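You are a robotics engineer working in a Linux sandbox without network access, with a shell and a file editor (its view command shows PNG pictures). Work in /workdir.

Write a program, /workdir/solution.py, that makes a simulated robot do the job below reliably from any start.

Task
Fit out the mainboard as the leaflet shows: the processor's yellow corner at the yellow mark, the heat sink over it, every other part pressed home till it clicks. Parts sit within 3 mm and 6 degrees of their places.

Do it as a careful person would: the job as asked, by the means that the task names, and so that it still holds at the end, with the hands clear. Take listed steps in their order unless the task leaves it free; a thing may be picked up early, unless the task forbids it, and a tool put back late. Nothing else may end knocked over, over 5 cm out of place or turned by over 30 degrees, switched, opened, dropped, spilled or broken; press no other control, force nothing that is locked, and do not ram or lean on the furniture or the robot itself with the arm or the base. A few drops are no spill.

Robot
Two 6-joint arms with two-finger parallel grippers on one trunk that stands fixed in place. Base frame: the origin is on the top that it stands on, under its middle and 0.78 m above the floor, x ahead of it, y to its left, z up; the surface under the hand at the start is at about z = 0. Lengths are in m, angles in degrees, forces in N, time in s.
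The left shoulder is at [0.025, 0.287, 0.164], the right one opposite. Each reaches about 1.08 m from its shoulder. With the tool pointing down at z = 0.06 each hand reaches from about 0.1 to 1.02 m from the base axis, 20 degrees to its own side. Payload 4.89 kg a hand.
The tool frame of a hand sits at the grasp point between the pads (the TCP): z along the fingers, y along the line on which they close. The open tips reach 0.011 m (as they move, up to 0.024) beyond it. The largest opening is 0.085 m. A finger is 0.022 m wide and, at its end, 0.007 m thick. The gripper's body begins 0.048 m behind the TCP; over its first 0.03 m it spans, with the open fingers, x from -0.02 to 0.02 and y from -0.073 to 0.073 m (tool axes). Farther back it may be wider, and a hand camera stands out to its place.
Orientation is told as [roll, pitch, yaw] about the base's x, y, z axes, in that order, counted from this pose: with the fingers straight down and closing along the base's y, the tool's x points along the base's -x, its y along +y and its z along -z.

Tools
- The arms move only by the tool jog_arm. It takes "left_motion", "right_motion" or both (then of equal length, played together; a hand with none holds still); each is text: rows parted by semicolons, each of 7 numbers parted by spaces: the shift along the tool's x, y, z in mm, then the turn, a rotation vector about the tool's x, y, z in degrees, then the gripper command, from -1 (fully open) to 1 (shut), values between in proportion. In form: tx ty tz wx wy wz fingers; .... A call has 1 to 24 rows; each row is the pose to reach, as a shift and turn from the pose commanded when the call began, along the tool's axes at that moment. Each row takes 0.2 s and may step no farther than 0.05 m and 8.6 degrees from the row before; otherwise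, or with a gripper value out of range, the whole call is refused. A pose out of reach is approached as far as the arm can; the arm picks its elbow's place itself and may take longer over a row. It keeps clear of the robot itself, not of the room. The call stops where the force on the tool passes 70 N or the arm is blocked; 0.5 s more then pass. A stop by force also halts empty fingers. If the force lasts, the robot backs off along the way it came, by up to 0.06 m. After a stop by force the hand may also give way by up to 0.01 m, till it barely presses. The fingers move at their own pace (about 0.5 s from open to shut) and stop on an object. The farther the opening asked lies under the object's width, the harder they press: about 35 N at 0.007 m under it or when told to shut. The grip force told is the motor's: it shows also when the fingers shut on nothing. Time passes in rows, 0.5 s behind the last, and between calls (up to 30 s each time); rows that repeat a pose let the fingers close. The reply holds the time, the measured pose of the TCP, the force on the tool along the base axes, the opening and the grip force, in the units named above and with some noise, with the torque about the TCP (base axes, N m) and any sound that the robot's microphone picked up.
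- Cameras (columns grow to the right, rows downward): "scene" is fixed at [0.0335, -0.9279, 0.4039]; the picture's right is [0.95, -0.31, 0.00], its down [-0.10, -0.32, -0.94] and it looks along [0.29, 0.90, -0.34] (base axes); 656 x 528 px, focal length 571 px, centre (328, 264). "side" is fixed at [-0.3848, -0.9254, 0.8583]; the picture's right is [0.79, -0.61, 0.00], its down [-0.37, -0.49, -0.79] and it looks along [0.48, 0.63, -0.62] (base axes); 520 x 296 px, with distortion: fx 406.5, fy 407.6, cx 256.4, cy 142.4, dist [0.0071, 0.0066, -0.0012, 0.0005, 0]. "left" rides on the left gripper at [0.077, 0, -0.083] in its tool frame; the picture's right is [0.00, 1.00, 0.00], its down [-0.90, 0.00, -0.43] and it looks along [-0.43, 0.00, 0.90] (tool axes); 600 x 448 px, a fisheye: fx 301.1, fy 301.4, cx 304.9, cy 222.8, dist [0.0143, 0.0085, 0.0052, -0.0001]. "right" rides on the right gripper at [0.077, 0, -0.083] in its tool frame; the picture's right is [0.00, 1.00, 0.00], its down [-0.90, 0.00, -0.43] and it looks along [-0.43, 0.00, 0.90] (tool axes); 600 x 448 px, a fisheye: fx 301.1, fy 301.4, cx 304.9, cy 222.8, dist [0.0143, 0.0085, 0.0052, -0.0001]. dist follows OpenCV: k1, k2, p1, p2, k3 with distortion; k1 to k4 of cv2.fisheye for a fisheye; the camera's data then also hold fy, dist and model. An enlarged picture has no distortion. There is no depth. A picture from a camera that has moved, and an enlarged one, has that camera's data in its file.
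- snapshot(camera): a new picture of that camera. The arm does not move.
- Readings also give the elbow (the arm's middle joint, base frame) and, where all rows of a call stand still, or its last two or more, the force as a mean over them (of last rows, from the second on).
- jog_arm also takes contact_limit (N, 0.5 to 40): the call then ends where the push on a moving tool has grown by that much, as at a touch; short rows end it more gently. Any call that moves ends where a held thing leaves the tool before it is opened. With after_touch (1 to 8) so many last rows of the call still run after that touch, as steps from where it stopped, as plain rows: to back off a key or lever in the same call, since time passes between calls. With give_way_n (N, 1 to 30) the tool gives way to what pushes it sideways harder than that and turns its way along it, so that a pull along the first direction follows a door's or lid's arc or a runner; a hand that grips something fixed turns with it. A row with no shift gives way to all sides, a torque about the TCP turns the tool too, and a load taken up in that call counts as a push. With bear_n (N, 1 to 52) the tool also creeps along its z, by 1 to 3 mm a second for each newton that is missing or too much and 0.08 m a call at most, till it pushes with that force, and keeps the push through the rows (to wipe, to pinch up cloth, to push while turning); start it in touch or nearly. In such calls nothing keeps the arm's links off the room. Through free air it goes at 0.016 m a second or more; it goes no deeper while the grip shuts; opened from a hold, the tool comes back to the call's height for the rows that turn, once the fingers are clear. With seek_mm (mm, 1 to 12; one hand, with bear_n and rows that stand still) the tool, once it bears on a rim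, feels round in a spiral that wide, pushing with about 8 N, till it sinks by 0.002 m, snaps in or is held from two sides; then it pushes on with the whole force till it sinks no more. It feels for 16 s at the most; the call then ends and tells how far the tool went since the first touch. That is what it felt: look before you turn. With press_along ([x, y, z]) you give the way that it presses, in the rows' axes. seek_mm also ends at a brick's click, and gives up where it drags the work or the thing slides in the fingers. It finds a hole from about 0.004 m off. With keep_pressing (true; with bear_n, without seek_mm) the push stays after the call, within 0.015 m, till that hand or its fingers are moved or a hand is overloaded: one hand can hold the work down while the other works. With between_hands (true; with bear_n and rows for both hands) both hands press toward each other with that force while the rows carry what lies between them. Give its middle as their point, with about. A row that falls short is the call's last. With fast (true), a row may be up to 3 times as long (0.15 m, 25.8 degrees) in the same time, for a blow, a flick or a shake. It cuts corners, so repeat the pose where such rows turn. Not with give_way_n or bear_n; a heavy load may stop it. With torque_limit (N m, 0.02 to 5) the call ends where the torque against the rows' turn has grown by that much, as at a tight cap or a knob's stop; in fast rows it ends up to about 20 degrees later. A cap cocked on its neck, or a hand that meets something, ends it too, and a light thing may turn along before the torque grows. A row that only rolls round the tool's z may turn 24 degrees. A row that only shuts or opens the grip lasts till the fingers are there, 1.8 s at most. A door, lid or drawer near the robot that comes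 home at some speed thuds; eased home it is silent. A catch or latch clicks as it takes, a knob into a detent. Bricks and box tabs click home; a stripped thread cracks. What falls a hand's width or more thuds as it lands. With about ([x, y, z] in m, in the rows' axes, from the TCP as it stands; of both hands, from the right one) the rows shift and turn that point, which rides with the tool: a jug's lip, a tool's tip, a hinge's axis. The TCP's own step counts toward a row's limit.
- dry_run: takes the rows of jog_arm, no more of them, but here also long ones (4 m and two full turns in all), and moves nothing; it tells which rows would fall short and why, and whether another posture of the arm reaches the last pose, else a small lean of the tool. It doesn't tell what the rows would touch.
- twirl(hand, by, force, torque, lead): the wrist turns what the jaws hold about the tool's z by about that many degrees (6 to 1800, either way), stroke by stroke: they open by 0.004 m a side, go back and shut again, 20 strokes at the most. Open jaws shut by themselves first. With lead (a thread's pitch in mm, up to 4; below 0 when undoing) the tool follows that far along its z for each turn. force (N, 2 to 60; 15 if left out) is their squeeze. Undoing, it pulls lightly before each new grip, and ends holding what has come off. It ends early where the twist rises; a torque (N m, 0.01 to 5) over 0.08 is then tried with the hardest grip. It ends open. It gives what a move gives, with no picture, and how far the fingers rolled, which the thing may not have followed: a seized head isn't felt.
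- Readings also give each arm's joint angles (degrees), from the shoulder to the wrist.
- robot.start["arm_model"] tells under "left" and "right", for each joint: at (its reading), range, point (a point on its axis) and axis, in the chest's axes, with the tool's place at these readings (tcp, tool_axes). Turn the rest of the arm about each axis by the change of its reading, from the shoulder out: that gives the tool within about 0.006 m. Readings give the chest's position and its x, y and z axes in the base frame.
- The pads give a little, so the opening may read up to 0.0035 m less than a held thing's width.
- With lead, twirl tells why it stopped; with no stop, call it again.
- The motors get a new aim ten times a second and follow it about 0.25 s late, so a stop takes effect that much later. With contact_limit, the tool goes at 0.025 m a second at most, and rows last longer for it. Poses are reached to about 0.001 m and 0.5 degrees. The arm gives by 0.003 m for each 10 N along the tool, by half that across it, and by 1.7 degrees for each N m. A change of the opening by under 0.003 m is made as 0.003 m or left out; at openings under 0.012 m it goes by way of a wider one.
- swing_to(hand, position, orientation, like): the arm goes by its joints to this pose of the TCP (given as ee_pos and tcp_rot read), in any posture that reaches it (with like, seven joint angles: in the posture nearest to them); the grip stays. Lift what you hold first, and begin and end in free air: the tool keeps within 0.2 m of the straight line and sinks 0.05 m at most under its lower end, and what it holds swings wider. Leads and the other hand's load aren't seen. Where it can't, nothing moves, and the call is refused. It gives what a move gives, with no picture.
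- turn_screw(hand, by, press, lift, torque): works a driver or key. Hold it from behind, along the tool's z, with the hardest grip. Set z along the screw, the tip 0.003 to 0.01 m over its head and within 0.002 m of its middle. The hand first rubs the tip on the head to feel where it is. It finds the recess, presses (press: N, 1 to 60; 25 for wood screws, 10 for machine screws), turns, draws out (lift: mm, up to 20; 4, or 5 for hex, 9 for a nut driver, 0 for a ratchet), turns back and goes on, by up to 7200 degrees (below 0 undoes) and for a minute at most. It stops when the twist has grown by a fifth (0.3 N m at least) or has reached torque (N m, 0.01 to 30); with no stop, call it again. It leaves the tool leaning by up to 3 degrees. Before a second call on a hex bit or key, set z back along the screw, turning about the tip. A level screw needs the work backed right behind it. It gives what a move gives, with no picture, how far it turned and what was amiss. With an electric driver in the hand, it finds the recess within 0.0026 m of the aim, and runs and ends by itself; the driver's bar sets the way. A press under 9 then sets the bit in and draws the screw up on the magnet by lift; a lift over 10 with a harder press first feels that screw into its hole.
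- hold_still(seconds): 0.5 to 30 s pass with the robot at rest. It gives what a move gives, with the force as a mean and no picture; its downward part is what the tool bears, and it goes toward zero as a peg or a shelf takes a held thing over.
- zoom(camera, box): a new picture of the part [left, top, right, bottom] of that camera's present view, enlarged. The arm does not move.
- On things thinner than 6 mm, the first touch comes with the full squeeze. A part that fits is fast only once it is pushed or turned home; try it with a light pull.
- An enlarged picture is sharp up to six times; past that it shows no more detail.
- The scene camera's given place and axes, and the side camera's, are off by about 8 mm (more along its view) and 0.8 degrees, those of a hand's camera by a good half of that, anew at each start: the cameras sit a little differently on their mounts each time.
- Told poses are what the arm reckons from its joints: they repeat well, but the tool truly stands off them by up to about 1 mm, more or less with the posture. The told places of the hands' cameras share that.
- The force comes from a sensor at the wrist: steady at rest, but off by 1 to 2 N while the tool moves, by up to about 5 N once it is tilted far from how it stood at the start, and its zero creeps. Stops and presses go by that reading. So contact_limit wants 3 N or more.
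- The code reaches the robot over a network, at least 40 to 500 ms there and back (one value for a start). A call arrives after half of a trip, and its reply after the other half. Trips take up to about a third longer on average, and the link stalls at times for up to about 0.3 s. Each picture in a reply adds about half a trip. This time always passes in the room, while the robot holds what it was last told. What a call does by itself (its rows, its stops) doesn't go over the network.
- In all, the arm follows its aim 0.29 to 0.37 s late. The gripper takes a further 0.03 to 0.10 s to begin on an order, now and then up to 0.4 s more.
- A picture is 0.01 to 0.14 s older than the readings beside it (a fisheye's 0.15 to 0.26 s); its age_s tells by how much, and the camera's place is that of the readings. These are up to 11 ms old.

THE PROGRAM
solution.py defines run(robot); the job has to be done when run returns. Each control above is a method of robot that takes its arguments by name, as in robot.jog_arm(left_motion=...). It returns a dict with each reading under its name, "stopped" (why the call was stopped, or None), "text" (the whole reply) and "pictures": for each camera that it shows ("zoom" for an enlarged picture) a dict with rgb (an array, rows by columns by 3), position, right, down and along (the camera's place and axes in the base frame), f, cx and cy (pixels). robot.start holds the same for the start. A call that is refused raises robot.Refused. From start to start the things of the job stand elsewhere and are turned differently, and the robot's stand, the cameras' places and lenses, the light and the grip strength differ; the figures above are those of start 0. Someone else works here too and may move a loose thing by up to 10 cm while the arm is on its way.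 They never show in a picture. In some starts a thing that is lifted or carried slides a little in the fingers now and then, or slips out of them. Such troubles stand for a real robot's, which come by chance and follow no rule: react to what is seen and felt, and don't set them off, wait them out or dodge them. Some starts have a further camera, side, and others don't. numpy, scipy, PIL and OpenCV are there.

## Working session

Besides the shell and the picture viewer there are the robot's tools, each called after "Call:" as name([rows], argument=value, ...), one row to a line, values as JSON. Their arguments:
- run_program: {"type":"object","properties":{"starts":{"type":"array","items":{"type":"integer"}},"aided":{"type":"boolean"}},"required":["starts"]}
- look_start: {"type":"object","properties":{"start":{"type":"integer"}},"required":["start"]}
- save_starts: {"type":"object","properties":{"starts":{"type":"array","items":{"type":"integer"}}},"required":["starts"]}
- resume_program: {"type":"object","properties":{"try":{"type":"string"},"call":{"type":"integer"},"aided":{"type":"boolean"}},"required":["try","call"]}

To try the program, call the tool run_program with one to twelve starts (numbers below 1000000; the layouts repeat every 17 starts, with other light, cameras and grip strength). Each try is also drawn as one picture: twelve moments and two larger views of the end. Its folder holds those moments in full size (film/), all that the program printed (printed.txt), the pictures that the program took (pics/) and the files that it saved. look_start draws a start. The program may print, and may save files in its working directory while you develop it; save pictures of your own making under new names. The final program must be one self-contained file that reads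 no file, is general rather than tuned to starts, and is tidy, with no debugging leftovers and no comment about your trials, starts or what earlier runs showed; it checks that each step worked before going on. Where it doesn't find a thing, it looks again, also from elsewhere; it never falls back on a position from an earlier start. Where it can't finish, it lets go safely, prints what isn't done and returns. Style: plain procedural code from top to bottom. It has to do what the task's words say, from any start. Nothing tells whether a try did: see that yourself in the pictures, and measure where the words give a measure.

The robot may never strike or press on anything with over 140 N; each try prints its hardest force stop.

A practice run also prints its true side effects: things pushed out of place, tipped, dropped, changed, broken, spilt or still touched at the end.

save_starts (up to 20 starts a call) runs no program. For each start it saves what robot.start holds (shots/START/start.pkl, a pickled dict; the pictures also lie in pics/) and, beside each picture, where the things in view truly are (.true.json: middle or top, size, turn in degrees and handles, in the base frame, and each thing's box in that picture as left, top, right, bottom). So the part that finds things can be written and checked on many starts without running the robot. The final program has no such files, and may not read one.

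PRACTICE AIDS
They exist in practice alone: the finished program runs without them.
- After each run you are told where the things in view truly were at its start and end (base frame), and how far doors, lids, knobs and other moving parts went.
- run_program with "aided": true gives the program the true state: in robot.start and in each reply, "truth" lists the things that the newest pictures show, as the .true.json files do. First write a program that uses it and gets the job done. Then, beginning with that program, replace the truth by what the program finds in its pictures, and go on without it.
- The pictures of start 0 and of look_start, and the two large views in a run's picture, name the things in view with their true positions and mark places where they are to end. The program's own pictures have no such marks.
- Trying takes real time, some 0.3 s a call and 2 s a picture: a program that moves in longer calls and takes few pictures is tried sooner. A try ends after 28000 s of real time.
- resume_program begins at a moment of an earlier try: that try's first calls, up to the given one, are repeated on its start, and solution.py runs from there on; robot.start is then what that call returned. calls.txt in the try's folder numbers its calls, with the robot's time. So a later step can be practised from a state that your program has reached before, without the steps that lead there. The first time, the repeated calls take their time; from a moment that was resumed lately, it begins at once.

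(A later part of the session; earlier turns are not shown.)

```bash
cd /workdir && ls runs/038_start102/ | grep -E "^(117|118|119|121|122|123|124|125|126|129)" | grep jpg; cat grid.py; cat src/d_things.py
```

```text
117_close_beepera.jpg
117_close_beeperb.jpg
117_close_beeperc.jpg
117_close_beeperd.jpg
118_close_beepera.jpg
118_close_beeperb.jpg
119_pre_beepera.jpg
121_seat_boarda.jpg
122_hand_beepera.jpg
123_seated_beepera.jpg
123_seated_beeperb.jpg
124_close_beepera.jpg
124_close_beeperb.jpg
125_close_beepera.jpg
125_close_beeperb.jpg
126_close_beepera.jpg
126_close_beeperb.jpg
129_close_beepera.jpg
129_close_beeperb.jpg
import cv2,numpy as np,sys
# usage: grid.py out cols size [flip] files...
out,cols,size=sys.argv[1],int(sys.argv[2]),int(sys.argv[3]); fs=sys.argv[4:]; flip=False
if fs[0]=='flip': flip=True; fs=fs[1:]
ims=[]
for f in fs:
    im=cv2.imread(f)
    if flip: im=np.ascontiguousarray(im[::-1,::-1])
    s=size/max(im.shape[:2]); im=cv2.resize(im,None,fx=s,fy=s,interpolation=cv2.INTER_AREA if s<1 else cv2.INTER_CUBIC)
    cv2.putText(im,f.split('/')[-1][:-4],(3,14),0,0.5,(0,255,255),1)
    ims.append(im)
H=max(i.shape[0] for i in ims); W=max(i.shape[1] for i in ims)
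ims=[np.pad(i,((0,H-i.shape[0]),(0,W-i.shape[1]),(0,0))) for i in ims]
while len(ims)%cols: ims.append(np.zeros_like(ims[0]))
cv2.imwrite(out,np.vstack([np.hstack(ims[i:i+cols]) for i in range(0,len(ims),cols)]))


# ---------------------------------------------------------------- what the things look like
# A part's frame has its origin in the middle of what it rests on when it is fitted, and z up.
# The board's frame has its origin on the bench under the processor's socket, x toward the regulators' seats.

QUARTERS = [turn(EZ, 90 * n) for n in range(4)]
HALVES = QUARTERS[::2]
CORNERS = [(x, y) for x in (-1, 1) for y in (-1, 1)]


def moved(pose, pieces):
    return [apply(pose, piece) for piece in pieces]


def finned(length, width, height, count):
    return [block(0, 0, length, width, 0, 2.4)] + [block(0, y, length, 1.5, 2.4, height)
                                                   for y in np.linspace(0.75 - width / 2, width / 2 - 0.75, count)]


def plate(x, y, length, width):
    return np.vstack([block(x, y, length, width, 0, 7), block(x, y, length - 2, width - 2, 7, 8)])


def well(x, y, length, width, foot, top, wall, chamfer=1.5):
    """Four walls round a hole, with a chamfer at its mouth."""
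    a, b = length / 2, width / 2
    cut = [(0, foot), (0, top), (wall - chamfer, top), (wall, top - chamfer), (wall, foot)]
    return ([np.array([[x + u, y + s * (b - v), z] for u in (-a, a) for v, z in cut]) for s in (-1, 1)]
            + [np.array([[x + s * (a - v), y + u, z] for u in (wall - b, b - wall) for v, z in cut]) for s in (-1, 1)])


def corner_guides(x, y, length, width, foot, top, leg, wall):
    return [box(x + u * length / 2, x + u * (length / 2 - p), y + v * width / 2, y + v * (width / 2 - q), foot, top)
            for u, v in CORNERS for p, q in ((leg, wall), (wall, leg))]


def bounds(pieces):
    return [solid(*np.c_[piece.min(axis=0), piece.max(axis=0)].ravel()) for piece in pieces]


def kind(pieces, solids=None, **more):
    shape = make_shape(pieces, max(0.8, np.ptp(np.vstack(pieces), axis=0).max() / 90))
    low, high = shape["corners"].min(axis=0), shape["corners"].max(axis=0)
    return dict(shape=shape, solids=np.array(bounds(pieces) if solids is None else solids), middle=(low + high) / 2,
                size=high - low, radius=np.linalg.norm(high - low) / 2, **more)


def card_kind(tab, rear, front, top, cooler):
    """Its gold tab, its plate, its bracket, its cooler and its connector. It lies on bracket and cooler, at a slope."""
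    return kind([box(-0.8, 0.8, -tab / 2, tab / 2, 0, 9), box(-0.8, 0.8, rear, front, 9, top),
                 box(-15, 2.6, front, front + 2, 5.8, top + 12), box(-11, -0.8, -cooler / 2, cooler / 2, 17, top - 4.2),
                 box(-12.6, -0.8, front - 16, front, 19.7, 36)], tab=tab, top=top, front=front, bare=(rear + 10, cooler / 2 + 13),
                slope=np.degrees(4 / (front + cooler / 2)))


MEMORY_ROWS = (-66, -88, 66, 88)
CAPACITORS = [(-57, y) for y in range(-42, 43, 12)] + [(-140, -50), (-140, 10), (-120, 20), (-120, 30)]
CELL_CLIPS = [piece for n in range(4) for piece in
              moved(shift(-129, -26) @ turn(EZ, 45 + 90 * n), [box(10.4, 13.2, -2.5, 2.5, 12, 20)])]
SEAT_GUIDES = (corner_guides(0, 0, 44.2, 44.2, 17, 20, 10, 2.5) + corner_guides(-115, -80, 39, 39, 12, 18, 7, 2)
               + corner_guides(65, -26, 19.1, 47.1, 12, 18, 7, 2) + corner_guides(65, 26, 19.1, 47.1, 12, 18, 7, 2))
BOARD_FITTINGS = ([block(0, 0, 44.2, 44.2, 12, 16.8), block(-115, -80, 31, 30, 12, 14)]
                  + [block(65, y, 11, 38, 12, 14) for y in (-26, 26)]
                  + [block(-78, y, 6, 7, 12, 24) for y in MEMORY_ROWS]
                  + [cone(2.5, 2.5, 12, 32, 0, y, 12) for y in (-40, 40)] + [cone(8.5, 8.5, 12, 17, -129, -26)])
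BOARD_WELLS = ([(40 * u, 40 * v, 10, 10, 12, 21.4, 2.65) for u, v in CORNERS] + [(-91, -46, 11.6, 11.6, 12, 19, 3.05)]
               + [(-5, y, 139.6, 7.7, 12, 21, 2.8) for y in MEMORY_ROWS]
               + [(-95, 47, 8.2, 91, 12, 22, 3), (-135, 72, 8.2, 41, 12, 22, 3)])
HOLDER_WELLS = [(19, -4, 8.2, 91, 8, 16.5, 3), (-19, 10, 8.2, 41, 8, 16.5, 3)]
RACK_WELLS = [(0, y, 139.6, 7.7, 8, 16, 2.8) for y in (-40.5, -13.5, 13.5, 40.5)]
TRAY_WELLS = [(100, y, 11.4, 11.4, 8, 17.2, 3.35) for y in (4, -32, -68, -104)] + [(100, -143.8, 12.1, 12.1, 8, 14.6, 3.27)]


def fixture_kind(pieces, wells, more_solids=()):
    return kind(pieces + [piece for row in wells for piece in well(*row)],
                bounds(pieces) + [post(*row[:4], row[5]) for row in wells] + list(more_solids))


KINDS = {
    "processor": kind([block(0, 0, 37.5, 37.5, 0, 1.2), block(0, 0, 36.4, 29, 1.2, 4.4),
                       prism([(-17.5, 13.5), (-6, 13.5), (-17.5, 2)], 4.4, 4.5)]),
    "regulator heat sink": kind(finned(14, 42, 24, 11), [post(0, 0, 14, 42, 24)]),
    "chipset heat sink": kind(finned(34, 34, 18, 9), [post(0, 0, 34, 34, 18)]),
    "beeper": kind([cone(7, 7, 0, 11.2), cone(7, 6.2, 11.2, 12), cone(4.55, 4.55, 12, 12.05), cone(2.4, 2.4, -4.5, 0),
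                    cone(1.6, 2.4, -5.5, -4.5)], [post(0, 0, 14, 14, 12), post(0, 0, 4.8, 4.8, 0, -5.5)]),
    "coin cell": kind([cone(9.1, 10, 0, 0.9), cone(10, 10, 0.9, 3.2)], [post(0, 0, 20, 20, 3.2)]),
    "memory stick": kind([block(0, 0, 133, 1.3, 0, 9), box(-66.5, -46.3, -2.6, 2.6, 9, 35.6), box(-46.3, 66.5, -2.6, 2.6, 9, 35.6)]
                         + [block(12 * n - 35.7, 0, 2.1, 4, 35.6, 35.7) for n in range(8)],
                         [post(0, 0, 133, 1.3, 9), post(0, 0, 133, 5.2, 35.6, 9)]),
    "round heat sink": kind([prism([(u * p, v * q) for u, v in CORNERS for p, q in ((48, 43), (46.5, 46.5), (43, 48))], 0, 3),
                             block(0, 0, 55.8, 55.8, 27, 30), cone(12, 12, 30, 30.1)]
                            + corner_guides(0, 0, 55.8, 55.8, 30, 35, 12, 2.4)
                            + [cone(2.9, 2.9, 3, 3.05, x, y, 12) for x in (-40, 0, 40) for y in (-40, 40)],
                            [post(0, 0, 96, 96, 3), post(0, 0, 55.8, 55.8, 30)]
                            + bounds(corner_guides(0, 0, 55.8, 55.8, 30, 35, 12, 2.4))),
    "push pin": kind([cone(7, 7, 10, 23.2), cone(7, 6.2, 23.2, 24), cone(5.5, 7, 8, 10), cone(5.5, 5.5, 0, 8),
                      cone(2, 2, -7, 0), cone(1.1, 2, -8.5, -7)],
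                     [post(0, 0, 14, 14, 24), post(0, 0, 4, 4, 0, -8.5)]),
    "fan": kind([block(0, 0, 50, 50, 0, 15), cone(23, 23, 15, 15.05), cone(9, 9, 15, 15.1)], [post(0, 0, 50, 50, 15)]),
    "blue card": card_kind(84, -68.3, 78.3, 58, 67.4),
    "yellow card": card_kind(34, -35.8, 53, 54, 24.2),
    "board": fixture_kind([box(-162, 92, -138, 154, 0, 8)] + BOARD_FITTINGS + SEAT_GUIDES + CELL_CLIPS
                          + [block(0, 0, 34, 34, 16.8, 17), cone(4, 4, 17, 17.1, -129, -26, 12),
                             prism([(-34, 34), (-18, 34), (-34, 18)], 12, 12.8)], BOARD_WELLS,
                          [solid(-150, 80, -114, 130, 0, 12), solid(-64, 73, 108, 132, 0, 38),
                           solid(-66, -12, -115, -104, 0, 27), *[post(x, y, 7, 7, 22) for x, y in CAPACITORS],
                           *[post(-5, y, 140, 7, 21) for y in (-99, -77, 77, 99)],
                           *[post(x, y, 26, 26, 17) for x in (-144, 74) for y in (-109, 125)]]),
    "tray": fixture_kind([plate(45.5, -68, 155, 200)], TRAY_WELLS, [post(0, 0, 28, 28, 14.8), post(0, -58, 14, 14, 14.8)]),
    "rack": fixture_kind([plate(0, 0, 156, 112)], RACK_WELLS),
    "holder": fixture_kind([plate(0, 0, 80, 176)], HOLDER_WELLS),
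    "leaflet": kind([box(0, 192, -208, 208, 0, 1.5), apply(turn(EY, 26), box(0, 1.5, -208, 208, 0, 315))],
                    [*carried(turn(EY, 25), solid(0, 16, -208, 208, 0, 325)), solid(0, 192, -208, 208, 0, 2),
                     solid(100, 192, -170, 170, 0, 200)]),
}
ROOM = np.array([solid(-150, 1200, -1500, 1200, -50, 0), solid(-45, 45, -45, 45, 0, 130, 10), solid(-90, -90, 0, 0, 0, 450, 45),
                 solid(800, 1500, -1500, 1200, 0, 700)])
NEXT_STATION = np.array([solid(150, 800, -1500, -585, 0, 130), solid(520, 800, -1500, -640, 0, 300)])  # y from the board
LEAFLET_ZONE = carried(shift(530) @ turn(EY, 24), solid(0, 250, -350, 350, 0, 335))  # kept clear of till it is found

things = {}  # by name: kind and pose
fitted = {}  # by a part's name: its step of the job


def solids_of(name):
    return carried(things[name]["pose"], KINDS[things[name]["kind"]]["solids"])


def middle_of(name):
    return apply(things[name]["pose"], KINDS[things[name]["kind"]]["middle"])


def arm_solids(hand, q, working_end):
    tool, links = arm_at(hand, q)
    return np.vstack([links, carried(tool, HAND_BODY), carried(tool, working_end)])


def in_hand(name):
    return name in riders or any(load and load[0] == name for load in held.values())


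def on_bench(but=()):
    """The solids of the arms' feet and of all things that aren't in a hand."""
    return np.vstack([FOOT] + [solids_of(name) for name in things if name not in but and not in_hand(name)])


def standing_about(but=()):
    """All solids that an arm has to keep clear of, apart from the arms."""
    next_station = carried(shift(y=things["board"]["pose"][1, 3] if "board" in things else 0), NEXT_STATION)
    return np.vstack([ROOM, next_station, grown(FOOT, OWN_ROOM), on_bench(but)] + [LEAFLET_ZONE] * ("leaflet" not in things))
```

```bash
cd /workdir && cat src/i_handle.py
```

```text
# ---------------------------------------------------------------- handling one part

clicked = set()  # the names of the parts that have been heard to click home
overlooked = {}  # by name: where a part wasn't made out when it was to be gripped; if it is found there again, it is there
SLIDES = ([(down, 0, swing) for down in (0, 3, 6, 9, 12, 15) for swing in (0, 7, -7, 15, -15)]
          + [(down, aside, swing) for down in (0, 3, 6) for aside in (2.5, -2.5) for swing in (0, 7, -7)]
          + [(down, 0, swing) for down in (0, 3) for swing in (23, -23, 31, -31)])  # how a part may slide in the fingers
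SAGS = [(sag, twist) for sag in np.arange(0, 10, 1.5) for twist in (0, 2, -2)]  # how a card may sag from a pinch of its bracket
TIPS = dict(pose=DOWN @ shift(z=-tip_ahead(0)), width=0, way=None)  # the shut finger tips on a spot, as a grasp


def widest_opening(tool, width, around, spares=(14, 10, 7, 4.5)):
    """How far the fingers can open round a part without coming nearer to other things than need be."""
    rooms = [gap(carried(tool, finger_solids(width, min(WIDEST, width + spare))), around, 2.5) for spare in spares]
    return min(WIDEST, width + next(spare for spare, room in zip(spares, rooms) if room > rooms[-1] - 0.1))


def back_off(hand, distance=45.0):
    return slide(hand, aim_of(hand) @ shift(z=-distance), 15)


def rise(hand, height, **options):
    return slide(hand, shift(z=height) @ aim_of(hand), 8, **options)


def height_over(hand, pose):
    return (tool_of(hand) - pose)[2, 3]


def close_up(hand, name):
    return zoom(hand, ball(middle_of(name), 1.15 * KINDS[things[name]["kind"]]["radius"] + 4))


def force_on(hand):
    return np.array(call("hold_still", seconds=0.5)[hand + "_wrist_force"])


def stand_comes_along(hand, name):
    """Whether the stand from which a part has just been lifted hangs on it."""
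    stands = [stand for stand in FIXTURES[1:] if stand in things and gap(solids_of(name), solids_of(stand), 2) < 2]
    if not stands or "stands" not in HANDLING[NAMES[name]]:
        return False
    load = (now["unladen"] - force_on(hand))[2]
    DEBUG("note", "load", load)
    return load > 3 or load > 1.4 and not see_fixture(hand, stands[0], things[name]["pose"][:3, 3])


def grip(name, hand, grasp):
    """Shuts the fingers on a part. Gives what went wrong, or None."""
    tool = things[name]["pose"] @ grasp["pose"]
    opening_asked[hand] = widest_opening(tool, grasp["width"], standing_about([name]))
    trouble = travel(hand, tool @ shift(z=-45), [tool])
    if trouble:
        return trouble
    view, now["unladen"] = close_up(hand, name), force_on(hand)
    pose, score = fit_thing(name, [view], (0.7, 0.7, 0.4, 0.5, 0.5, 1), shift(*middle_of(name)),
                            round_about(things[name]["pose"]), 1 if in_hand(name) else 0.65)
    DEBUG("pre", name, view, pose, score)
    seen = score > 0.22 and filled(NAMES[name], pose, [outline_view(view, name)]) > 0.55 - 0.5 * max(0.0, score - 0.4)
    if not (seen or in_hand(name) or np.linalg.norm(overlooked.get(name, np.inf) - middle_of(name)) < 3):
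        overlooked[name] = middle_of(name)
        return "not where it was"
    things[name]["pose"] = pose
    tool, sink = pose @ grasp["pose"], grasp.get("sink", 0)
    if slide(hand, shift(z=-sink) @ tool, 15, contact_limit=7):
        if to_step(inverse(tool) @ tool_of(hand))[2] < -2.5:
            DEBUG("blocked", hand)
            back_off(hand)
            return "something in the way"
        rise(hand, 0.7 - sink / 2)
    DEBUG("down", hand)
    set_fingers(hand, grasp["width"] - 12 if grasp["width"] > 30 else 0)
    DEBUG("shut", hand)
    if not -3 < opening_of(hand) - grasp["width"] < 2 or opening_of(hand) < 0.6:
        if opening_of(hand) < 0.6:
            back_off(hand, 5)
        set_fingers(hand, widest_opening(tool, max(grasp["width"], opening_of(hand)), standing_about([name])))
        back_off(hand)
        dropped.update([] if is_upright(name) else [name])
        return "missed"
    off = to_step(inverse(tool_of(hand)) @ tool)
    held[hand] = name, from_step(off * [1, 0, 1, 0, 1, 0]) @ inverse(grasp["pose"])
    things[name]["pose"] = tool_of(hand) @ held[hand][1]
    view = with_covers(close_up(hand, name), name)
    DEBUG("save", "ref", view)
    grip_width[hand], grip_edges[hand] = opening_of(hand), edges_on(KINDS[NAMES[name]]["shape"], things[name]["pose"], view)
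    handled.add(name)
    return None


def take(name, hand, grasp):
    """Picks a part up, or takes it over from the other hand. Gives what went wrong, or None."""
    trouble, tool = grip(name, hand, grasp), aim_of(hand)
    if trouble:
        return trouble
    if held[OTHER[hand]]:
        let_go(OTHER[hand])
        park(OTHER[hand], ASIDE)
    trouble = rise(hand, 25, contact_limit=8)
    DEBUG("lifted", hand)
    if still_holds(hand) and trouble and height_over(hand, tool) < 6:
        jog(hand, [tool])
        let_go(hand)
        return "sits fast"
    if still_holds(hand) and stand_comes_along(hand, name):
        slide(hand, tool, 5, contact_limit=7)
        let_go(hand)
        return "its stand comes along"
    return trouble if still_holds(hand) else "slipped out"


def still_holds(hand):
    """Tells whether the part is in the fingers. If it has slipped out, it is taken to lie below them."""
    if held[hand] and opening_of(hand) < max(0.5 * grip_width[hand], grip_width[hand] - 7):
        name = held[hand][0]
        things[name]["pose"], held[hand] = tool_of(hand) @ held[hand][1], None
        things[name]["pose"][2, 3] -= middle_of(name)[2] - 12
        things[name]["doubtful"] = True
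        dropped.add(name)
        DEBUG("lost", hand)
    return held[hand] is not None


def see_in_hand(hand, from_aside=False):
    """Brings what is known of the held part's place in the fingers up to date, for it may have slid.

    The edges that it showed when it was gripped tell how far, or else its shape as the other hand sees it from aside.
    """
    name, tool, from_aside = held[hand][0], tool_of(hand), from_aside and not held[OTHER[hand]]
    shape, pads = KINDS[NAMES[name]]["shape"], tool @ shift(z=15)
    before = things[name]["pose"] = tool @ held[hand][1]
    views = look_round(OTHER[hand], outline_of(name), name) if from_aside else []
    views = [with_covers(view, name) for view in [close_up(hand, name), *views]]
    if from_aside:
        park(OTHER[hand], ASIDE)
        now["hand"] = hand
    starts = [shift(z=-down) @ pads @ shift(aside) @ turn(EY, swing) @ inverse(pads) @ before for down, aside, swing in SLIDES]
    slid, _ = best_fit(shape if views[1:] else grip_edges[hand], starts, views, (1, 0.2, 1.2, 0.7, 3, 0.7), pads, 0.8)
    if views[1:]:
        hinge = frame(pads[:3, 3], before[:3, 0], before[:3, 2])
        starts = [hinge @ turn(EX, sag) @ turn(EZ, twist) @ inverse(hinge) @ pose for pose in (slid, before) for sag, twist in SAGS]
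        slid, _ = best_fit(shape, starts, views, (1, 0.5, 1.2, 2, 3, 2), pads, 0.95, (3, 2, 1.2, 0.7, 0.5))
    pose, score = fit_edges(shape, slid, views, (0.5, 0.15, 0.7, 0.5, 2, 0.5), axes=pads)
    DEBUG("note", "slid", to_step(inverse(pads) @ slid @ inverse(before) @ pads).round(1), _, len(grip_edges[hand]["points"]))
    DEBUG("hand", name, views, pose, score)
    things[name]["pose"] = pose
    held[hand] = name, inverse(tool) @ pose


def see_fixture(hand, fixture, spot):
    """Brings the fixture's pose up to date, as the hand sees it from where it is. Tells whether it is there."""
    view = zoom(hand, ball(spot, 75))
    pose, score = fit_thing(fixture, [view], (0.7, 0.7, 0.4, 0.1, 0.1, 0.2), shift(*spot), reaches=(1.5, 1.0, 0.7, 0.5))
    DEBUG("seat", fixture, view, pose, score)
    if score > 0.25:
        things[fixture]["pose"] = pose
    return score > 0.25


def press(hand, force, **options):
    """Pushes straight down. The arm would spring outward under the load, so the tool is drawn in meanwhile."""
    inward = unit((apply(MIRROR[hand], SHOULDER) - aim_of(hand)[:3, 3]) * [1, 1, 0]) * (0 if options else 0.05 * force)
    jog(hand, [shift(*share * inward) @ aim_of(hand) for share in (0.2, 0.6, 1, 1, 1)], bear_n=force,
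        press_along=[float(n) for n in -tool_of(hand)[2, :3]], **options)
    DEBUG("press", hand)


def press_home(hand, travel_left):
    """Presses harder each time, till it clicks or the tool has sunk farther than the part can. Tells whether it clicked."""
    clicks, start = now["clicks"], aim_of(hand)
    for force in (33, 42, 50):
        press(hand, force)
        if now["clicks"] > clicks or -height_over(hand, start) > travel_left + 1.5:
            break
        jog(hand, [shift(*(start - aim_of(hand))[:2, 3]) @ aim_of(hand)])
    return now["clicks"] > clicks


def let_go(hand):
    name, tool = held[hand][0], tool_of(hand)
    things[name]["pose"] = tool @ held[hand][1]
    held[hand] = None
    dropped.discard(name)
    set_fingers(hand, widest_opening(tool, opening_of(hand), standing_about([name]), (10, 7, 4.5)))
    DEBUG("open", hand)
    back_off(hand)


def hover(hand, fixture, place, from_aside, followed=False):
    """Brings the held part over its place on a fixture or on the bench, and looks at both. Gives what went wrong, or None."""
    name = held[hand][0]
    above = shift(z=HANDLING[NAMES[name]]["entry"] + 16)
    trouble = travel(hand, above @ placed_on(fixture, place)[0] @ inverse(held[hand][1]))
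    if not still_holds(hand) or trouble:
        return trouble or "slipped out"
    if fixture and not (see_fixture(hand, fixture, placed_on(fixture, place)[0, :3, 3]) or fixture == "board" or followed):
        return hover(hand, fixture, place, from_aside, True) if follow(fixture) and still_holds(hand) else "its place is gone"
    see_in_hand(hand, from_aside)
    tool = placed_on(fixture, place)[0] @ inverse(held[hand][1])
    lowest, around = shift(z=HANDLING[NAMES[name]].get("short", 0.7)) @ tool, standing_about()
    if gap(carried(lowest, finger_solids(*[grip_width[hand]] * 2)), around) < -1.5 or arm_room(hand, lowest, around) < -4:
        return "has slid in the fingers"
    return travel(hand, above @ tool) if np.abs(to_step(inverse(above @ tool) @ tool_of(hand))).max() > 5 else None


def put(hand, fixture, place, home=False, wary=False):
    """Sets the held part down at its place on a fixture or on the bench; with home, presses it till it clicks.

    With wary, and always for a card, the other hand first looks at how it is held. Gives what went wrong, or None.
    """
    trouble = hover(hand, fixture, place, bool(fixture) and (wary or "card" in held[hand][0]))
    if not still_holds(hand) or trouble:
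        return trouble or "slipped out"
    name, seat, clicks = held[hand][0], placed_on(fixture, place)[0], now["clicks"]
    handling, tool = HANDLING[NAMES[name]], seat @ inverse(held[hand][1])
    short, entered = handling.get("short", 1.0), max(handling["entry"] - 1, handling.get("short", 1.0))
    trouble = slide(hand, shift(z=handling["entry"] + 4) @ tool, 6, contact_limit=7)
    if trouble or "blocked" in (slide(hand, shift(z=-4 if fixture else -8) @ tool, 3, contact_limit=5) or ""):
        rise(hand, 10)
        return "something in the way"
    if not still_holds(hand):
        return "slipped out"
    DEBUG("touch", hand, seat)
    if fixture and height_over(hand, tool) > short:
        press(hand, 9)
        DEBUG("light", hand, seat)
        if height_over(hand, tool) > entered:
            press(hand, 10, seek_mm=3)
            DEBUG("sought", hand, seat)
    if fixture and now["clicks"] <= clicks and not -2.6 < height_over(hand, tool) < entered:
        rise(hand, 20)
        return "doesn't go in"
    if home and now["clicks"] <= clicks and "short" not in handling:
        press_home(hand, height_over(hand, tool))
        DEBUG("pressed", hand, seat)
    let_go(hand)
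    if home and now["clicks"] > clicks:
        clicked.add(name)
    return None


def set_down(hand):
    """Puts the held part on a stand or on the bench, wherever that can be done as it is held."""
    name = held[hand][0]
    for fixture, places in [free_stands(name)] * (not riders) + [lying_places(name)]:
        poses, drawbacks = placed_on(fixture, places), np.zeros(len(places))
        for attempt in range(3):
            if not still_holds(hand):
                return
            grasp = dict(pose=inverse(held[hand][1]), width=grip_width[hand], way=None)
            number = cheapest_reach(hand, grasp, shift(z=0.7) @ poses, lean_costs(poses, grasp, 72, 1.5) + drawbacks,
                                    all_round(hand), joints_of(hand)[5], {})[1]
            if number is not None:
                DEBUG("note", "setting down", fixture, poses[number][:3, 3])
                put(hand, fixture, places[number], wary=attempt > 0)
                drawbacks[number] = np.inf
    if still_holds(hand):
        slide(hand, shift(z=-tool_of(hand)[2, 3]) @ aim_of(hand), contact_limit=5)
        let_go(hand)


def carry(name, plan, fixture, places, home=False):
    """Moves a part as planned; if that fails, it is set down elsewhere. Gives what went wrong, or None."""
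    hand, grasp, spin, number = plan
    things[name]["pose"] = things[name]["pose"] @ spin
    trouble = take(name, hand, grasp)
    for wary in (False, True):
        if still_holds(hand):
            trouble = put(hand, fixture, places[number], home, wary)
            if trouble: DEBUG("note", "put failed", trouble)
    if still_holds(hand):
        set_down(hand)
    return trouble


def hand_over(name):
    """Stands up a part that lies flat: one hand holds it out by its edges, the other takes it to its stand.

    Tells whether a way to do that was found.
    """
    plan = plan_hand_over(name)
    if plan is None:
        return False
    giver, grasp, meeting, offers = plan
    DEBUG("note", "HAND OVER", giver, grasp["way"], to_step(meeting), len(offers))
    if take(name, giver, grasp) is None and travel(giver, meeting @ grasp["pose"]) is None and still_holds(giver):
        see_in_hand(giver)
        now["hand"] = OTHER[giver]
        for offer in offers[:4]:
            if held[giver]:
                trouble = take(name, OTHER[giver], offer)
                DEBUG("note", "offer", offer["way"], trouble)
    for hand in HANDS:
        if still_holds(hand):
            set_down(hand)
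    return True


def wriggle_free(hand, name, other):
    """Pulls the card in this hand away from the one in the other hand, twisting it to and fro. Tells whether it came free."""
    start, way = tool_of(hand), unit((middle_of(name) - middle_of(other)) * [1, 1, 0])
    joint = inverse(start) @ shift(*(middle_of(name) + middle_of(other)) / 2)
    for _ in range(20):
        rows = [aim_of(hand) @ joint @ turn(EZ, 10 * np.sin(n * np.pi / 4)) @ inverse(joint) for n in range(17)]
        jog(hand, rows, bear_n=44, press_along=[float(n) for n in way @ tool_of(hand)[:3, :3]])
        DEBUG("wriggled", hand)
        DEBUG("other", OTHER[hand])
        if not (still_holds(hand) and still_holds(OTHER[hand])):
            return False
        if way @ (tool_of(hand) - start)[:3, 3] > 65:
            return True
    return False


def pull_apart(name, other):
    """Parts two cards that touch: one hand holds out the first; if the other comes along, the other hand pulls it off.

    Tells whether a way to do that was found.
    """
    plan = plan_parting(name, other)
    if plan is None:
        return False
    hand, grasp, meeting, offer = plan
    lay, trouble = things[other]["pose"], take(name, hand, grasp)
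    riders[other] = inverse(things[name]["pose"] @ grasp["pose"]) @ lay
    if not trouble and travel(hand, meeting @ grasp["pose"]) is None and still_holds(hand):
        things[name]["pose"], things[other]["pose"] = tool_of(hand) @ held[hand][1], tool_of(hand) @ riders[other]
        if grip(other, OTHER[hand], offer) is None and wriggle_free(OTHER[hand], other, name):
            riders.clear()
        elif held[hand] and held[OTHER[hand]]:
            let_go(OTHER[hand])
    for side in (OTHER[hand], hand):
        if still_holds(side):
            set_down(side)
    if riders.pop(other, None) is not None:
        things[other]["pose"] = lay
    return True


def hover_tips(name, spots, costs, pinched=False):
    """Brings the finger tips of a hand over one of these poses at a part, shut or ready to pinch its edge.

    Gives the hand and the number of the spot, or None and None.
    """
    for hand in (now["hand"], OTHER[now["hand"]]):
        number = cheapest_reach(hand, TIPS, shift(z=1) @ spots, costs, all_round(hand, [name]), joints_of(hand)[5], {})[1]
        if number is not None:
            tool = spots[number] @ TIPS["pose"]
            opening_asked[hand] = widest_opening(tool, 3, standing_about([name]), (22, 14, 8)) if pinched else 0
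            if travel(hand, shift(z=20) @ tool) is None:
                return hand, number
    return None, None


def push_in(name, seat):
    """Presses a part that is in its seat home with the finger tips; a card is pinched upright by its edge for that.

    Tells whether it clicked.
    """
    form, pinched = KINDS[things[name]["kind"]], "card" in name
    top = form["top"] - 2.8 if pinched else form["middle"][2] + form["size"][2] / 2 - 0.1
    spots = shift(z=(things[name]["pose"] - seat)[2, 3] + top) @ seat @ np.array(QUARTERS[1::2] if pinched else SPINS)
    hand, number = hover_tips(name, spots, np.zeros(len(spots)), pinched)
    if hand is None:
        return False
    tool, clicks, opening = spots[number] @ TIPS["pose"], now["clicks"], opening_asked[hand]
    slide(hand, tool if pinched else shift(z=-3) @ tool, 5, contact_limit=5)
    DEBUG("tips", hand)
    set_fingers(hand, 0)
    DEBUG("shut", hand)
    if now["clicks"] <= clicks and opening_of(hand) < 4.5:
        press_home(hand, HANDLING[things[name]["kind"]]["entry"])
    set_fingers(hand, opening / 2)
    back_off(hand)
    return now["clicks"] > clicks


def nudge(name):
    """Pushes a part that the fingers can't get round toward free room, with their tips. Tells whether it went easily."""
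    middle, around, pose, radius = middle_of(name), standing_about([name]), things[name]["pose"], KINDS[NAMES[name]]["radius"]
    corners = apply(pose, KINDS[NAMES[name]]["shape"]["corners"]) - middle
    low, top = corners[:, 2].min(), corners[:, 2].max()
    walls = around[around[:, 2] + extents(around)[:, 2] > middle[2] + low + 1]
    probes = [rod(point, point + 0.1 * EZ, 0)[None] for point in outline_of(name)]
    pushes = []
    for spin in turn(EZ, heading(pose[:3, 0])) @ np.array(SPINS if radius < 40 else QUARTERS):
        steps = [shift(*length * spin[:3, 0]) for length in range(0, 51, 5)]
        tight = np.array([gap(carried(step, solids_of(name)), walls, 1) for step in steps])
        rooms = np.array([np.mean([gap(carried(step, probe), walls, 22) for probe in probes]) for step in steps])
        for height in (low + 1.6, 0, top - 1.6):
            spot = shift(*middle) @ spin @ shift(-radius - 15, 0, height)
            for _ in range(5):
                fingers = carried(spot @ TIPS["pose"], finger_solids(0, 0))
                spot = spot @ shift(gap(fingers, solids_of(name), 99) - 2)
            blocked = (tight < tight[0] - 1) | [gap(carried(step, fingers), around, 1) < 0.3 for step in steps]
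            gains = np.where(np.cumsum(blocked) > 0, -99, rooms - rooms[0] - 0.05 * np.arange(len(steps)))
            if gains.max() > 0.5:
                pushes.append((0.1 * abs(height) - gains.max(), spot, steps[np.argmax(gains)]))
    if not pushes:
        return False
    costs, spots, steps = (np.array(column) for column in zip(*pushes))
    hand, number = hover_tips(name, spots, costs)
    if hand is None:
        return False
    tool = spots[number] @ TIPS["pose"]
    DEBUG("note", "nudge", to_step(spots[number]), steps[number][:3, 3], costs[number])
    stuck = slide(hand, tool, 6, contact_limit=4)
    if not stuck:
        at_rest = force_on(hand)
        stuck = any(slide(hand, pose, 5, contact_limit=5) or np.linalg.norm(force_on(hand) - at_rest) > 2.2
                    for pose in line(tool, steps[number] @ tool, 8))
        things[name]["pose"] = shift(*(tool_of(hand) - tool)[:2, 3]) @ things[name]["pose"]
        DEBUG("nudged", hand)
        slide(hand, shift(*-2 * unit(steps[number][:3, 3])) @ aim_of(hand))
    back_off(hand)
    return not stuck
```

```bash
cd /workdir && cat src/j_job.py
```

```text
# ---------------------------------------------------------------- keeping track of things

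first_views = []  # the bench as it was at the start


def nearer_hand(point):
    return now["hand"] if abs(point[1]) < 130 or held[now["hand"]] else "left" if point[1] > 0 else "right"


def find_all(views, names):
    """Looks for these things all over the bench; for those still missing once more, when the rest is known."""
    missing = list(names)
    for _ in range(2):
        missing = [name for name in missing if not find(name, views, *bench_area())]
    return missing


def look_over_bench():
    """Gets to know the cameras and the bench. Gives the names of the things that weren't found."""
    views = {hand: survey(hand) for hand in HANDS}
    for hand in HANDS:
        set_gains(hand, views[hand])
    both = views["right"] + views["left"]
    centre = board_middle(both)
    for hand in [] if centre is None else HANDS[::-1]:
        if not calibrate(hand, centre, views[hand]):
            calibrate(hand, centre + [-15, 10, 0], views[hand])
    for view in both:
        view["pose"] = view["tool"] @ mount[view["hand"]]
        DEBUG("save", "sur", view)
    first_views.extend(dict(view) for view in both)
    missing = find_all(both, NAMES)
    return missing and find_all(survey("right", 70) + survey("left", 70), missing)


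def settle(name):
    """Spins a round part's frame till its x points up, and lays a part flat where it can't be otherwise.

    That is so for one that is alone on the bench, unless it is a card, and for a thin one that is down on a level face.
    """
    if HANDLING.get(NAMES[name], {}).get("turns") is SPINS:
        things[name]["pose"] = things[name]["pose"] @ turn(EZ, heading(things[name]["pose"][2, :3]))
    pose, corners = things[name]["pose"], KINDS[NAMES[name]]["shape"]["corners"]
    flat = levelled(NAMES[name], pose)
    height = apply(flat, corners)[:, 2].min()
    floors = [floor for floor in (0, 8, 12) if is_thin(name) and -2 < height - floor < 0.8]
    if apply(pose, corners)[:, 2].min() < 3 and gap(solids_of(name), on_bench([name]), 3) > 2:
        floors = [0]
    if floors and NAMES[name] in HANDLING and "card" not in name and flat[2, :3] @ pose[2, :3] > 0.95:
        things[name]["pose"] = shift(z=floors[0] - height) @ flat


def look_closely(name):
    """Looks at a thing from two sides, again if it isn't where it was taken to be. Tells whether it is there."""
    for _ in range(3):
        centre, radius = middle_of(name), KINDS[NAMES[name]]["radius"]
        hand = nearer_hand(centre)
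        views = look_round(hand, outline_of(name), name) or look_round(OTHER[hand], outline_of(name), name)
        reach = 1.5 * radius + 25
        found = bool(views) and find(name, views, centre - reach, centre + reach, LOOKS[NAMES[name]]["least"])
        DEBUG("close", name, views)
        settle(name)
        if not found or np.linalg.norm(middle_of(name) - centre) < 0.4 * radius + 10:
            return found
    return False


def search_views(name, attempt):
    """New pictures in which to look for a thing, and the corners of where to look; wider at each attempt."""
    DEBUG("note", "searching", name, attempt)
    if attempt >= 2:
        return changes_since(first_views) if attempt == 2 else survey("right", 70) + survey("left", 70), *bench_area()
    centre = middle_of(name) * [1, 1, 0]
    patch = level_grid(centre - 90, centre + 91, 10, 45).reshape(-1, 3)
    views = look_round(nearer_hand(centre), patch, name, 3, 230) if attempt else changes_since(best_views(first_views, patch, 4))
    return views, centre - 200, centre + 200


def search(name):
    """Looks for a thing round about where it was, then all over the bench. Tells whether it was found."""
    before = things.get(name)
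    for attempt in range(0 if before else 2, 4):
        views, low, high = search_views(name, attempt)
        for _ in range(3):
            if not find(name, views, low, high, 0.35):
                break
            DEBUG("close", name, views)
            guess = things[name]["pose"]
            if look_closely(name):
                return True
            for view in views:
                tints_of(view)[silhouette(view, guess, KINDS[NAMES[name]]["shape"]["corners"]) > 0] = TINTS.index("mat")
            del things[name]
            things.update({name: before} if before else {})
    return False


def parts_on(fixture):
    return [name for name in loose_near(solids_of(fixture), 2, dropped) if middle_of(name)[2] > 12]


def follow(fixture):
    """Makes sure of where a fixture is, and tells whether it is there. What stands on it is taken to have moved with it."""
    before, parts = things[fixture]["pose"], parts_on(fixture)
    found = look_closely(fixture) or search(fixture)
    for name in parts:
        things[name]["pose"] = things[fixture]["pose"] @ inverse(before) @ things[name]["pose"]
    return found


def locate(name):
    """Makes sure of where a part is. If it has left its place on a stand, the stand may have been moved with it."""
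    if name not in things or things[name].get("doubtful"):
        return search(name)
    before, stands = things[name], [stand for stand in FIXTURES[1:] if stand in things and name in parts_on(stand)]
    found = look_closely(name)
    if stands and not (found and np.abs(things[name]["pose"] - before["pose"]).max() < 6):
        things[name] = before
        follow(stands[0])
        found = look_closely(name)
    return found or search(name)


def seat_offset(name, step):
    """How the part stands off its seat, in the seat's frame, where it is turned as near to it as it may be."""
    kind_name, fixture, place = step
    off = inverse(things[fixture]["pose"] @ place) @ things[name]["pose"]
    if HANDLING[kind_name]["turns"] is SPINS:
        return to_step(frame(off[:3, 3], EX, off[:3, 2]))
    return min((to_step(off @ other) for other in HANDLING[kind_name]["turns"]), key=lambda step: np.linalg.norm(step[3:]))


def in_seat(name, step):
    off = seat_offset(name, step)
    return np.hypot(*off[:2]) < 3 and off[2] < HANDLING[step[0]]["entry"] + 1 and np.linalg.norm(off[3:]) < 12


def lies_flush(name, step):
    off = seat_offset(name, step)
    return np.hypot(*off[:2]) < 2 and off[2] < 1.5 and np.linalg.norm(off[3:]) < 4


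def see_seated(name, step):
    """Looks at a part that has been set on its seat. Tells whether it is in it."""
    views = look_round(now["hand"], outline_of(name), name)
    seat = things[name]["pose"] @ inverse(from_step(seat_offset(name, step)))
    pose, score = fit_thing(name, views, (1, 1, 1.5, 2, 2, 2), shift(*middle_of(name)), [seat, shift(z=2.5) @ seat], 1)
    DEBUG("seated", name, views, pose, score)
    things[name]["pose"] = pose
    DEBUG("note", "offset", seat_offset(name, step))
    return score > (0.3 if name in clicked else 0.45) and in_seat(name, step)


# ---------------------------------------------------------------- deciding what to do next


def loose_near(solids, within, but):
    """The names of the loose parts that come this near to some solids, the nearest first."""
    gaps = {name: gap(solids, solids_of(name), within) for name in things
            if NAMES[name] in HANDLING and name not in fitted and name not in but and not in_hand(name)}
    return sorted((name for name in gaps if gaps[name] < within), key=gaps.get)


def first_move(name, fixture, seats, stops, shunned):
    """The first move on a way to the part's seat with these stops: a plan, the fixture and the places on it; or None."""
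    if not stops:
        plan = plan_move(name, things[fixture]["pose"] @ seats, HANDLING[NAMES[name]].get("lean", 22), shunned)
        return plan and (plan, fixture, seats)
    before = things[name]["pose"]
    stand, places = stops[0](name)
    poses = placed_on(stand, places)
    drawbacks = 3.0 * (stops[0] is lying_places) * (np.linalg.norm((poses - before)[:, :3, 3], axis=1) < 50)
    for _ in range(24 if stops[0] is lying_places else 4):
        plan = plan_move(name, poses, 72, shunned, drawbacks)
        if plan is None:
            break
        things[name]["pose"] = poses[plan[3]]
        onward = first_move(name, fixture, seats, stops[1:], ())
        things[name]["pose"] = before
        if onward:
            return plan, stand, places
        apart = np.abs(poses @ np.array(HANDLING[NAMES[name]]["turns"])[:, None] - poses[plan[3]])
        drawbacks += 2.0 * (apart[..., :3, :3].max(axis=(2, 3)).min(axis=0) < 0.1) + 1.0 * (apart[0, :, :3, 3].max(axis=1) < 30)
    return None


def next_move(name, fixture, seats, shunned, bench_first):
    """The first move on the shortest way to the part's seat: straight there, or by way of a stand, the bench or both."""
    ways = [(), (free_stands,), (lying_places, free_stands)]
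    ways.insert(1 if bench_first else 3, (lying_places,))
    moves = (first_move(name, fixture, seats, stops, shunned) for stops in ways)
    return next(filter(None, moves), None) or tipping_move(name, shunned)


def clear_away(name, spared=()):
    """Moves a part out of the way: to its stand if that can be done, else to a free spot. Tells whether it did."""
    if not locate(name):
        return False
    if uncover(name, spared):
        return True
    stand, places = free_stands(name)
    plan = None
    if stand and not is_upright(name) and "card" not in name:
        plan = plan_move(name, placed_on(stand, places), 72)
    if plan is None:
        stand, places = lying_places(name)
        plan = plan_move(name, places, 72)
    DEBUG("plan", name, plan, stand, places)
    return plan is not None and carry(name, plan, stand, places) is None and locate(name)


def uncover(name, spared=()):
    """Frees a part of another that lies on it or is wedged into it. Tells whether anything was moved."""
    for other in loose_near(solids_of(name), 1.0, [name, *spared]):
        if "card" in name and "card" in other and locate(other) and gap(solids_of(name), solids_of(other)) < 1:
            lower, upper = sorted((name, other), key=lambda card: middle_of(card)[2])
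            if pull_apart(upper, lower) or pull_apart(lower, upper):
                return True
        if middle_of(other)[2] > middle_of(name)[2] + 2 and clear_away(other, [*spared, name]):
            return True
    return False


def make_room(name, fixture, seats):
    """Moves a loose part that may be what keeps this one from being moved, or else nudges this one. Tells whether it did."""
    own = KINDS[NAMES[name]]["solids"]
    stand, places = HANDLING[NAMES[name]].get("stands", (None, []))
    at_stands = [carried(things[stand]["pose"] @ place, own) for place in places
                 if stand in things and not is_upright(name)]
    needed = np.vstack([solids_of(name), carried(things[fixture]["pose"] @ seats[0], own)] + at_stands)
    return (any(clear_away(other) for other in loose_near(needed, 30, [name]))
            or (name in dropped or not is_upright(name)) and nudge(name))


def finish_seating(name, step):
    """Sees to it that a part that has been set on its seat is right home. Tells whether it is."""
    for pushes in range(3):
        if not see_seated(name, step):
            dropped.add(name)
            if not (locate(name) and in_seat(name, step)):
                clicked.discard(name)
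                return False
        dropped.discard(name)
        if not HANDLING[step[0]]["clicks"]:
            return lies_flush(name, step)
        if name in clicked or pushes == 2:
            return name in clicked
        if push_in(name, things[step[1]]["pose"] @ step[2]):
            clicked.add(name)


def is_over_board(name):
    return gap(rod(middle_of(name), middle_of(name) * [1, 1, 0], 0)[None], solids_of("board"), 1) < 1


def do_step(step):
    """Brings a part of this step's kind to its seat, by as many moves as it takes. Tells whether it is home."""
    kind_name, fixture, place = step
    seats = place @ np.array(HANDLING[kind_name]["turns"])
    spare = [name for name in NAMES if NAMES[name] == kind_name and name not in fitted]
    shunned, put_off = {name: [] for name in spare}, set()
    for attempt in range(30):
        name = min(spare, key=lambda name: (name not in things, name in put_off, len(shunned[name]) // 2, name not in dropped,
                                            name in things and -things[name]["pose"][2, 2].round()))
        if not locate(name):
            spare.remove(name)
            if not spare:
                return False
            continue
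        if uncover(name):
            continue
        move = next_move(name, fixture, seats, shunned[name], "card" in name and attempt % 5 < 2)
        if move is None and lies_flush(name, step):
            fitted[name] = step
            return True
        if move is None and kind_name == "memory stick" and hand_over(name):
            continue
        if move is None and name not in put_off and len(spare) > 1 and not is_over_board(name):
            DEBUG("note", "no move; put off", name)
            put_off.add(name)
            continue
        if move is None:
            DEBUG("note", "no move", name)
            shunned[name].append(None)
            if not make_room(name, fixture, seats) and shunned[name].count(None) > 4:
                return False
            continue
        DEBUG("plan", name, *move)
        upside_down = level_attitude(things[name]["pose"]) is UPSIDE_DOWN
        trouble = carry(name, *move, home=move[1] == fixture and HANDLING[kind_name]["clicks"])
        dropped.update([name] * upside_down)
        if trouble: DEBUG("note", "TROUBLE", name, trouble)
        if in_seat(name, step) if trouble == "sits fast" else not trouble and move[1] == fixture and finish_seating(name, step):
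            fitted[name] = step
            return True
        hand, way = move[0][0], move[0][1]["way"]
        if trouble in ("fell short", "no way there"):
            shunned[name] += [hand, (hand, way), (hand, way)]
        else:
            shunned[name] = shunned[name] + [(hand, way)] if trouble or move[1] == fixture else []
    return False


def processor_lies_right():
    """The processor doesn't click, and nothing holds it till the heat sink is on; so it is looked at once more then."""
    return see_seated("processor", fitted["processor"]) and lies_flush("processor", fitted["processor"])


def do_job(undone):
    """Works through these steps, and strikes out those that are done."""
    while undone and "board" in things:
        if undone[0][0] == "round heat sink" and not processor_lies_right() and not do_step(fitted.pop("processor")):
            undone.insert(0, JOB[0])
            return
        if not do_step(undone[0]):
            return
        DEBUG("note", "DONE", undone[0][0])
        undone.pop(0)


def run(robot):
    now.update(robot=robot, reply=robot.start, hand=None)
    undone = list(JOB)
    try:
        missing = look_over_bench()
        DEBUG("note", "missing", missing)
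        do_job(undone)
    except robot.Refused as refusal:
        print("The robot refused a call:", refusal)
    for hand in HANDS:
        if still_holds(hand):
            set_down(hand)
        opening_asked[hand] = WIDEST
        park(hand, ASIDE)
    print("Not done: " + ", ".join(step[0] for step in undone) if undone else "All parts are fitted.")
```

```bash
cd /workdir/runs/038_start102 && python3 ../../grid.py ../../g1.png 4 400 118_close_beepera.jpg 118_close_beeperb.jpg 119_pre_beepera.jpg 122_hand_beepera.jpg 123_seated_beepera.jpg 124_close_beepera.jpg 129_close_beepera.jpg 129_close_beeperb.jpg
```

```text
(no output)
```

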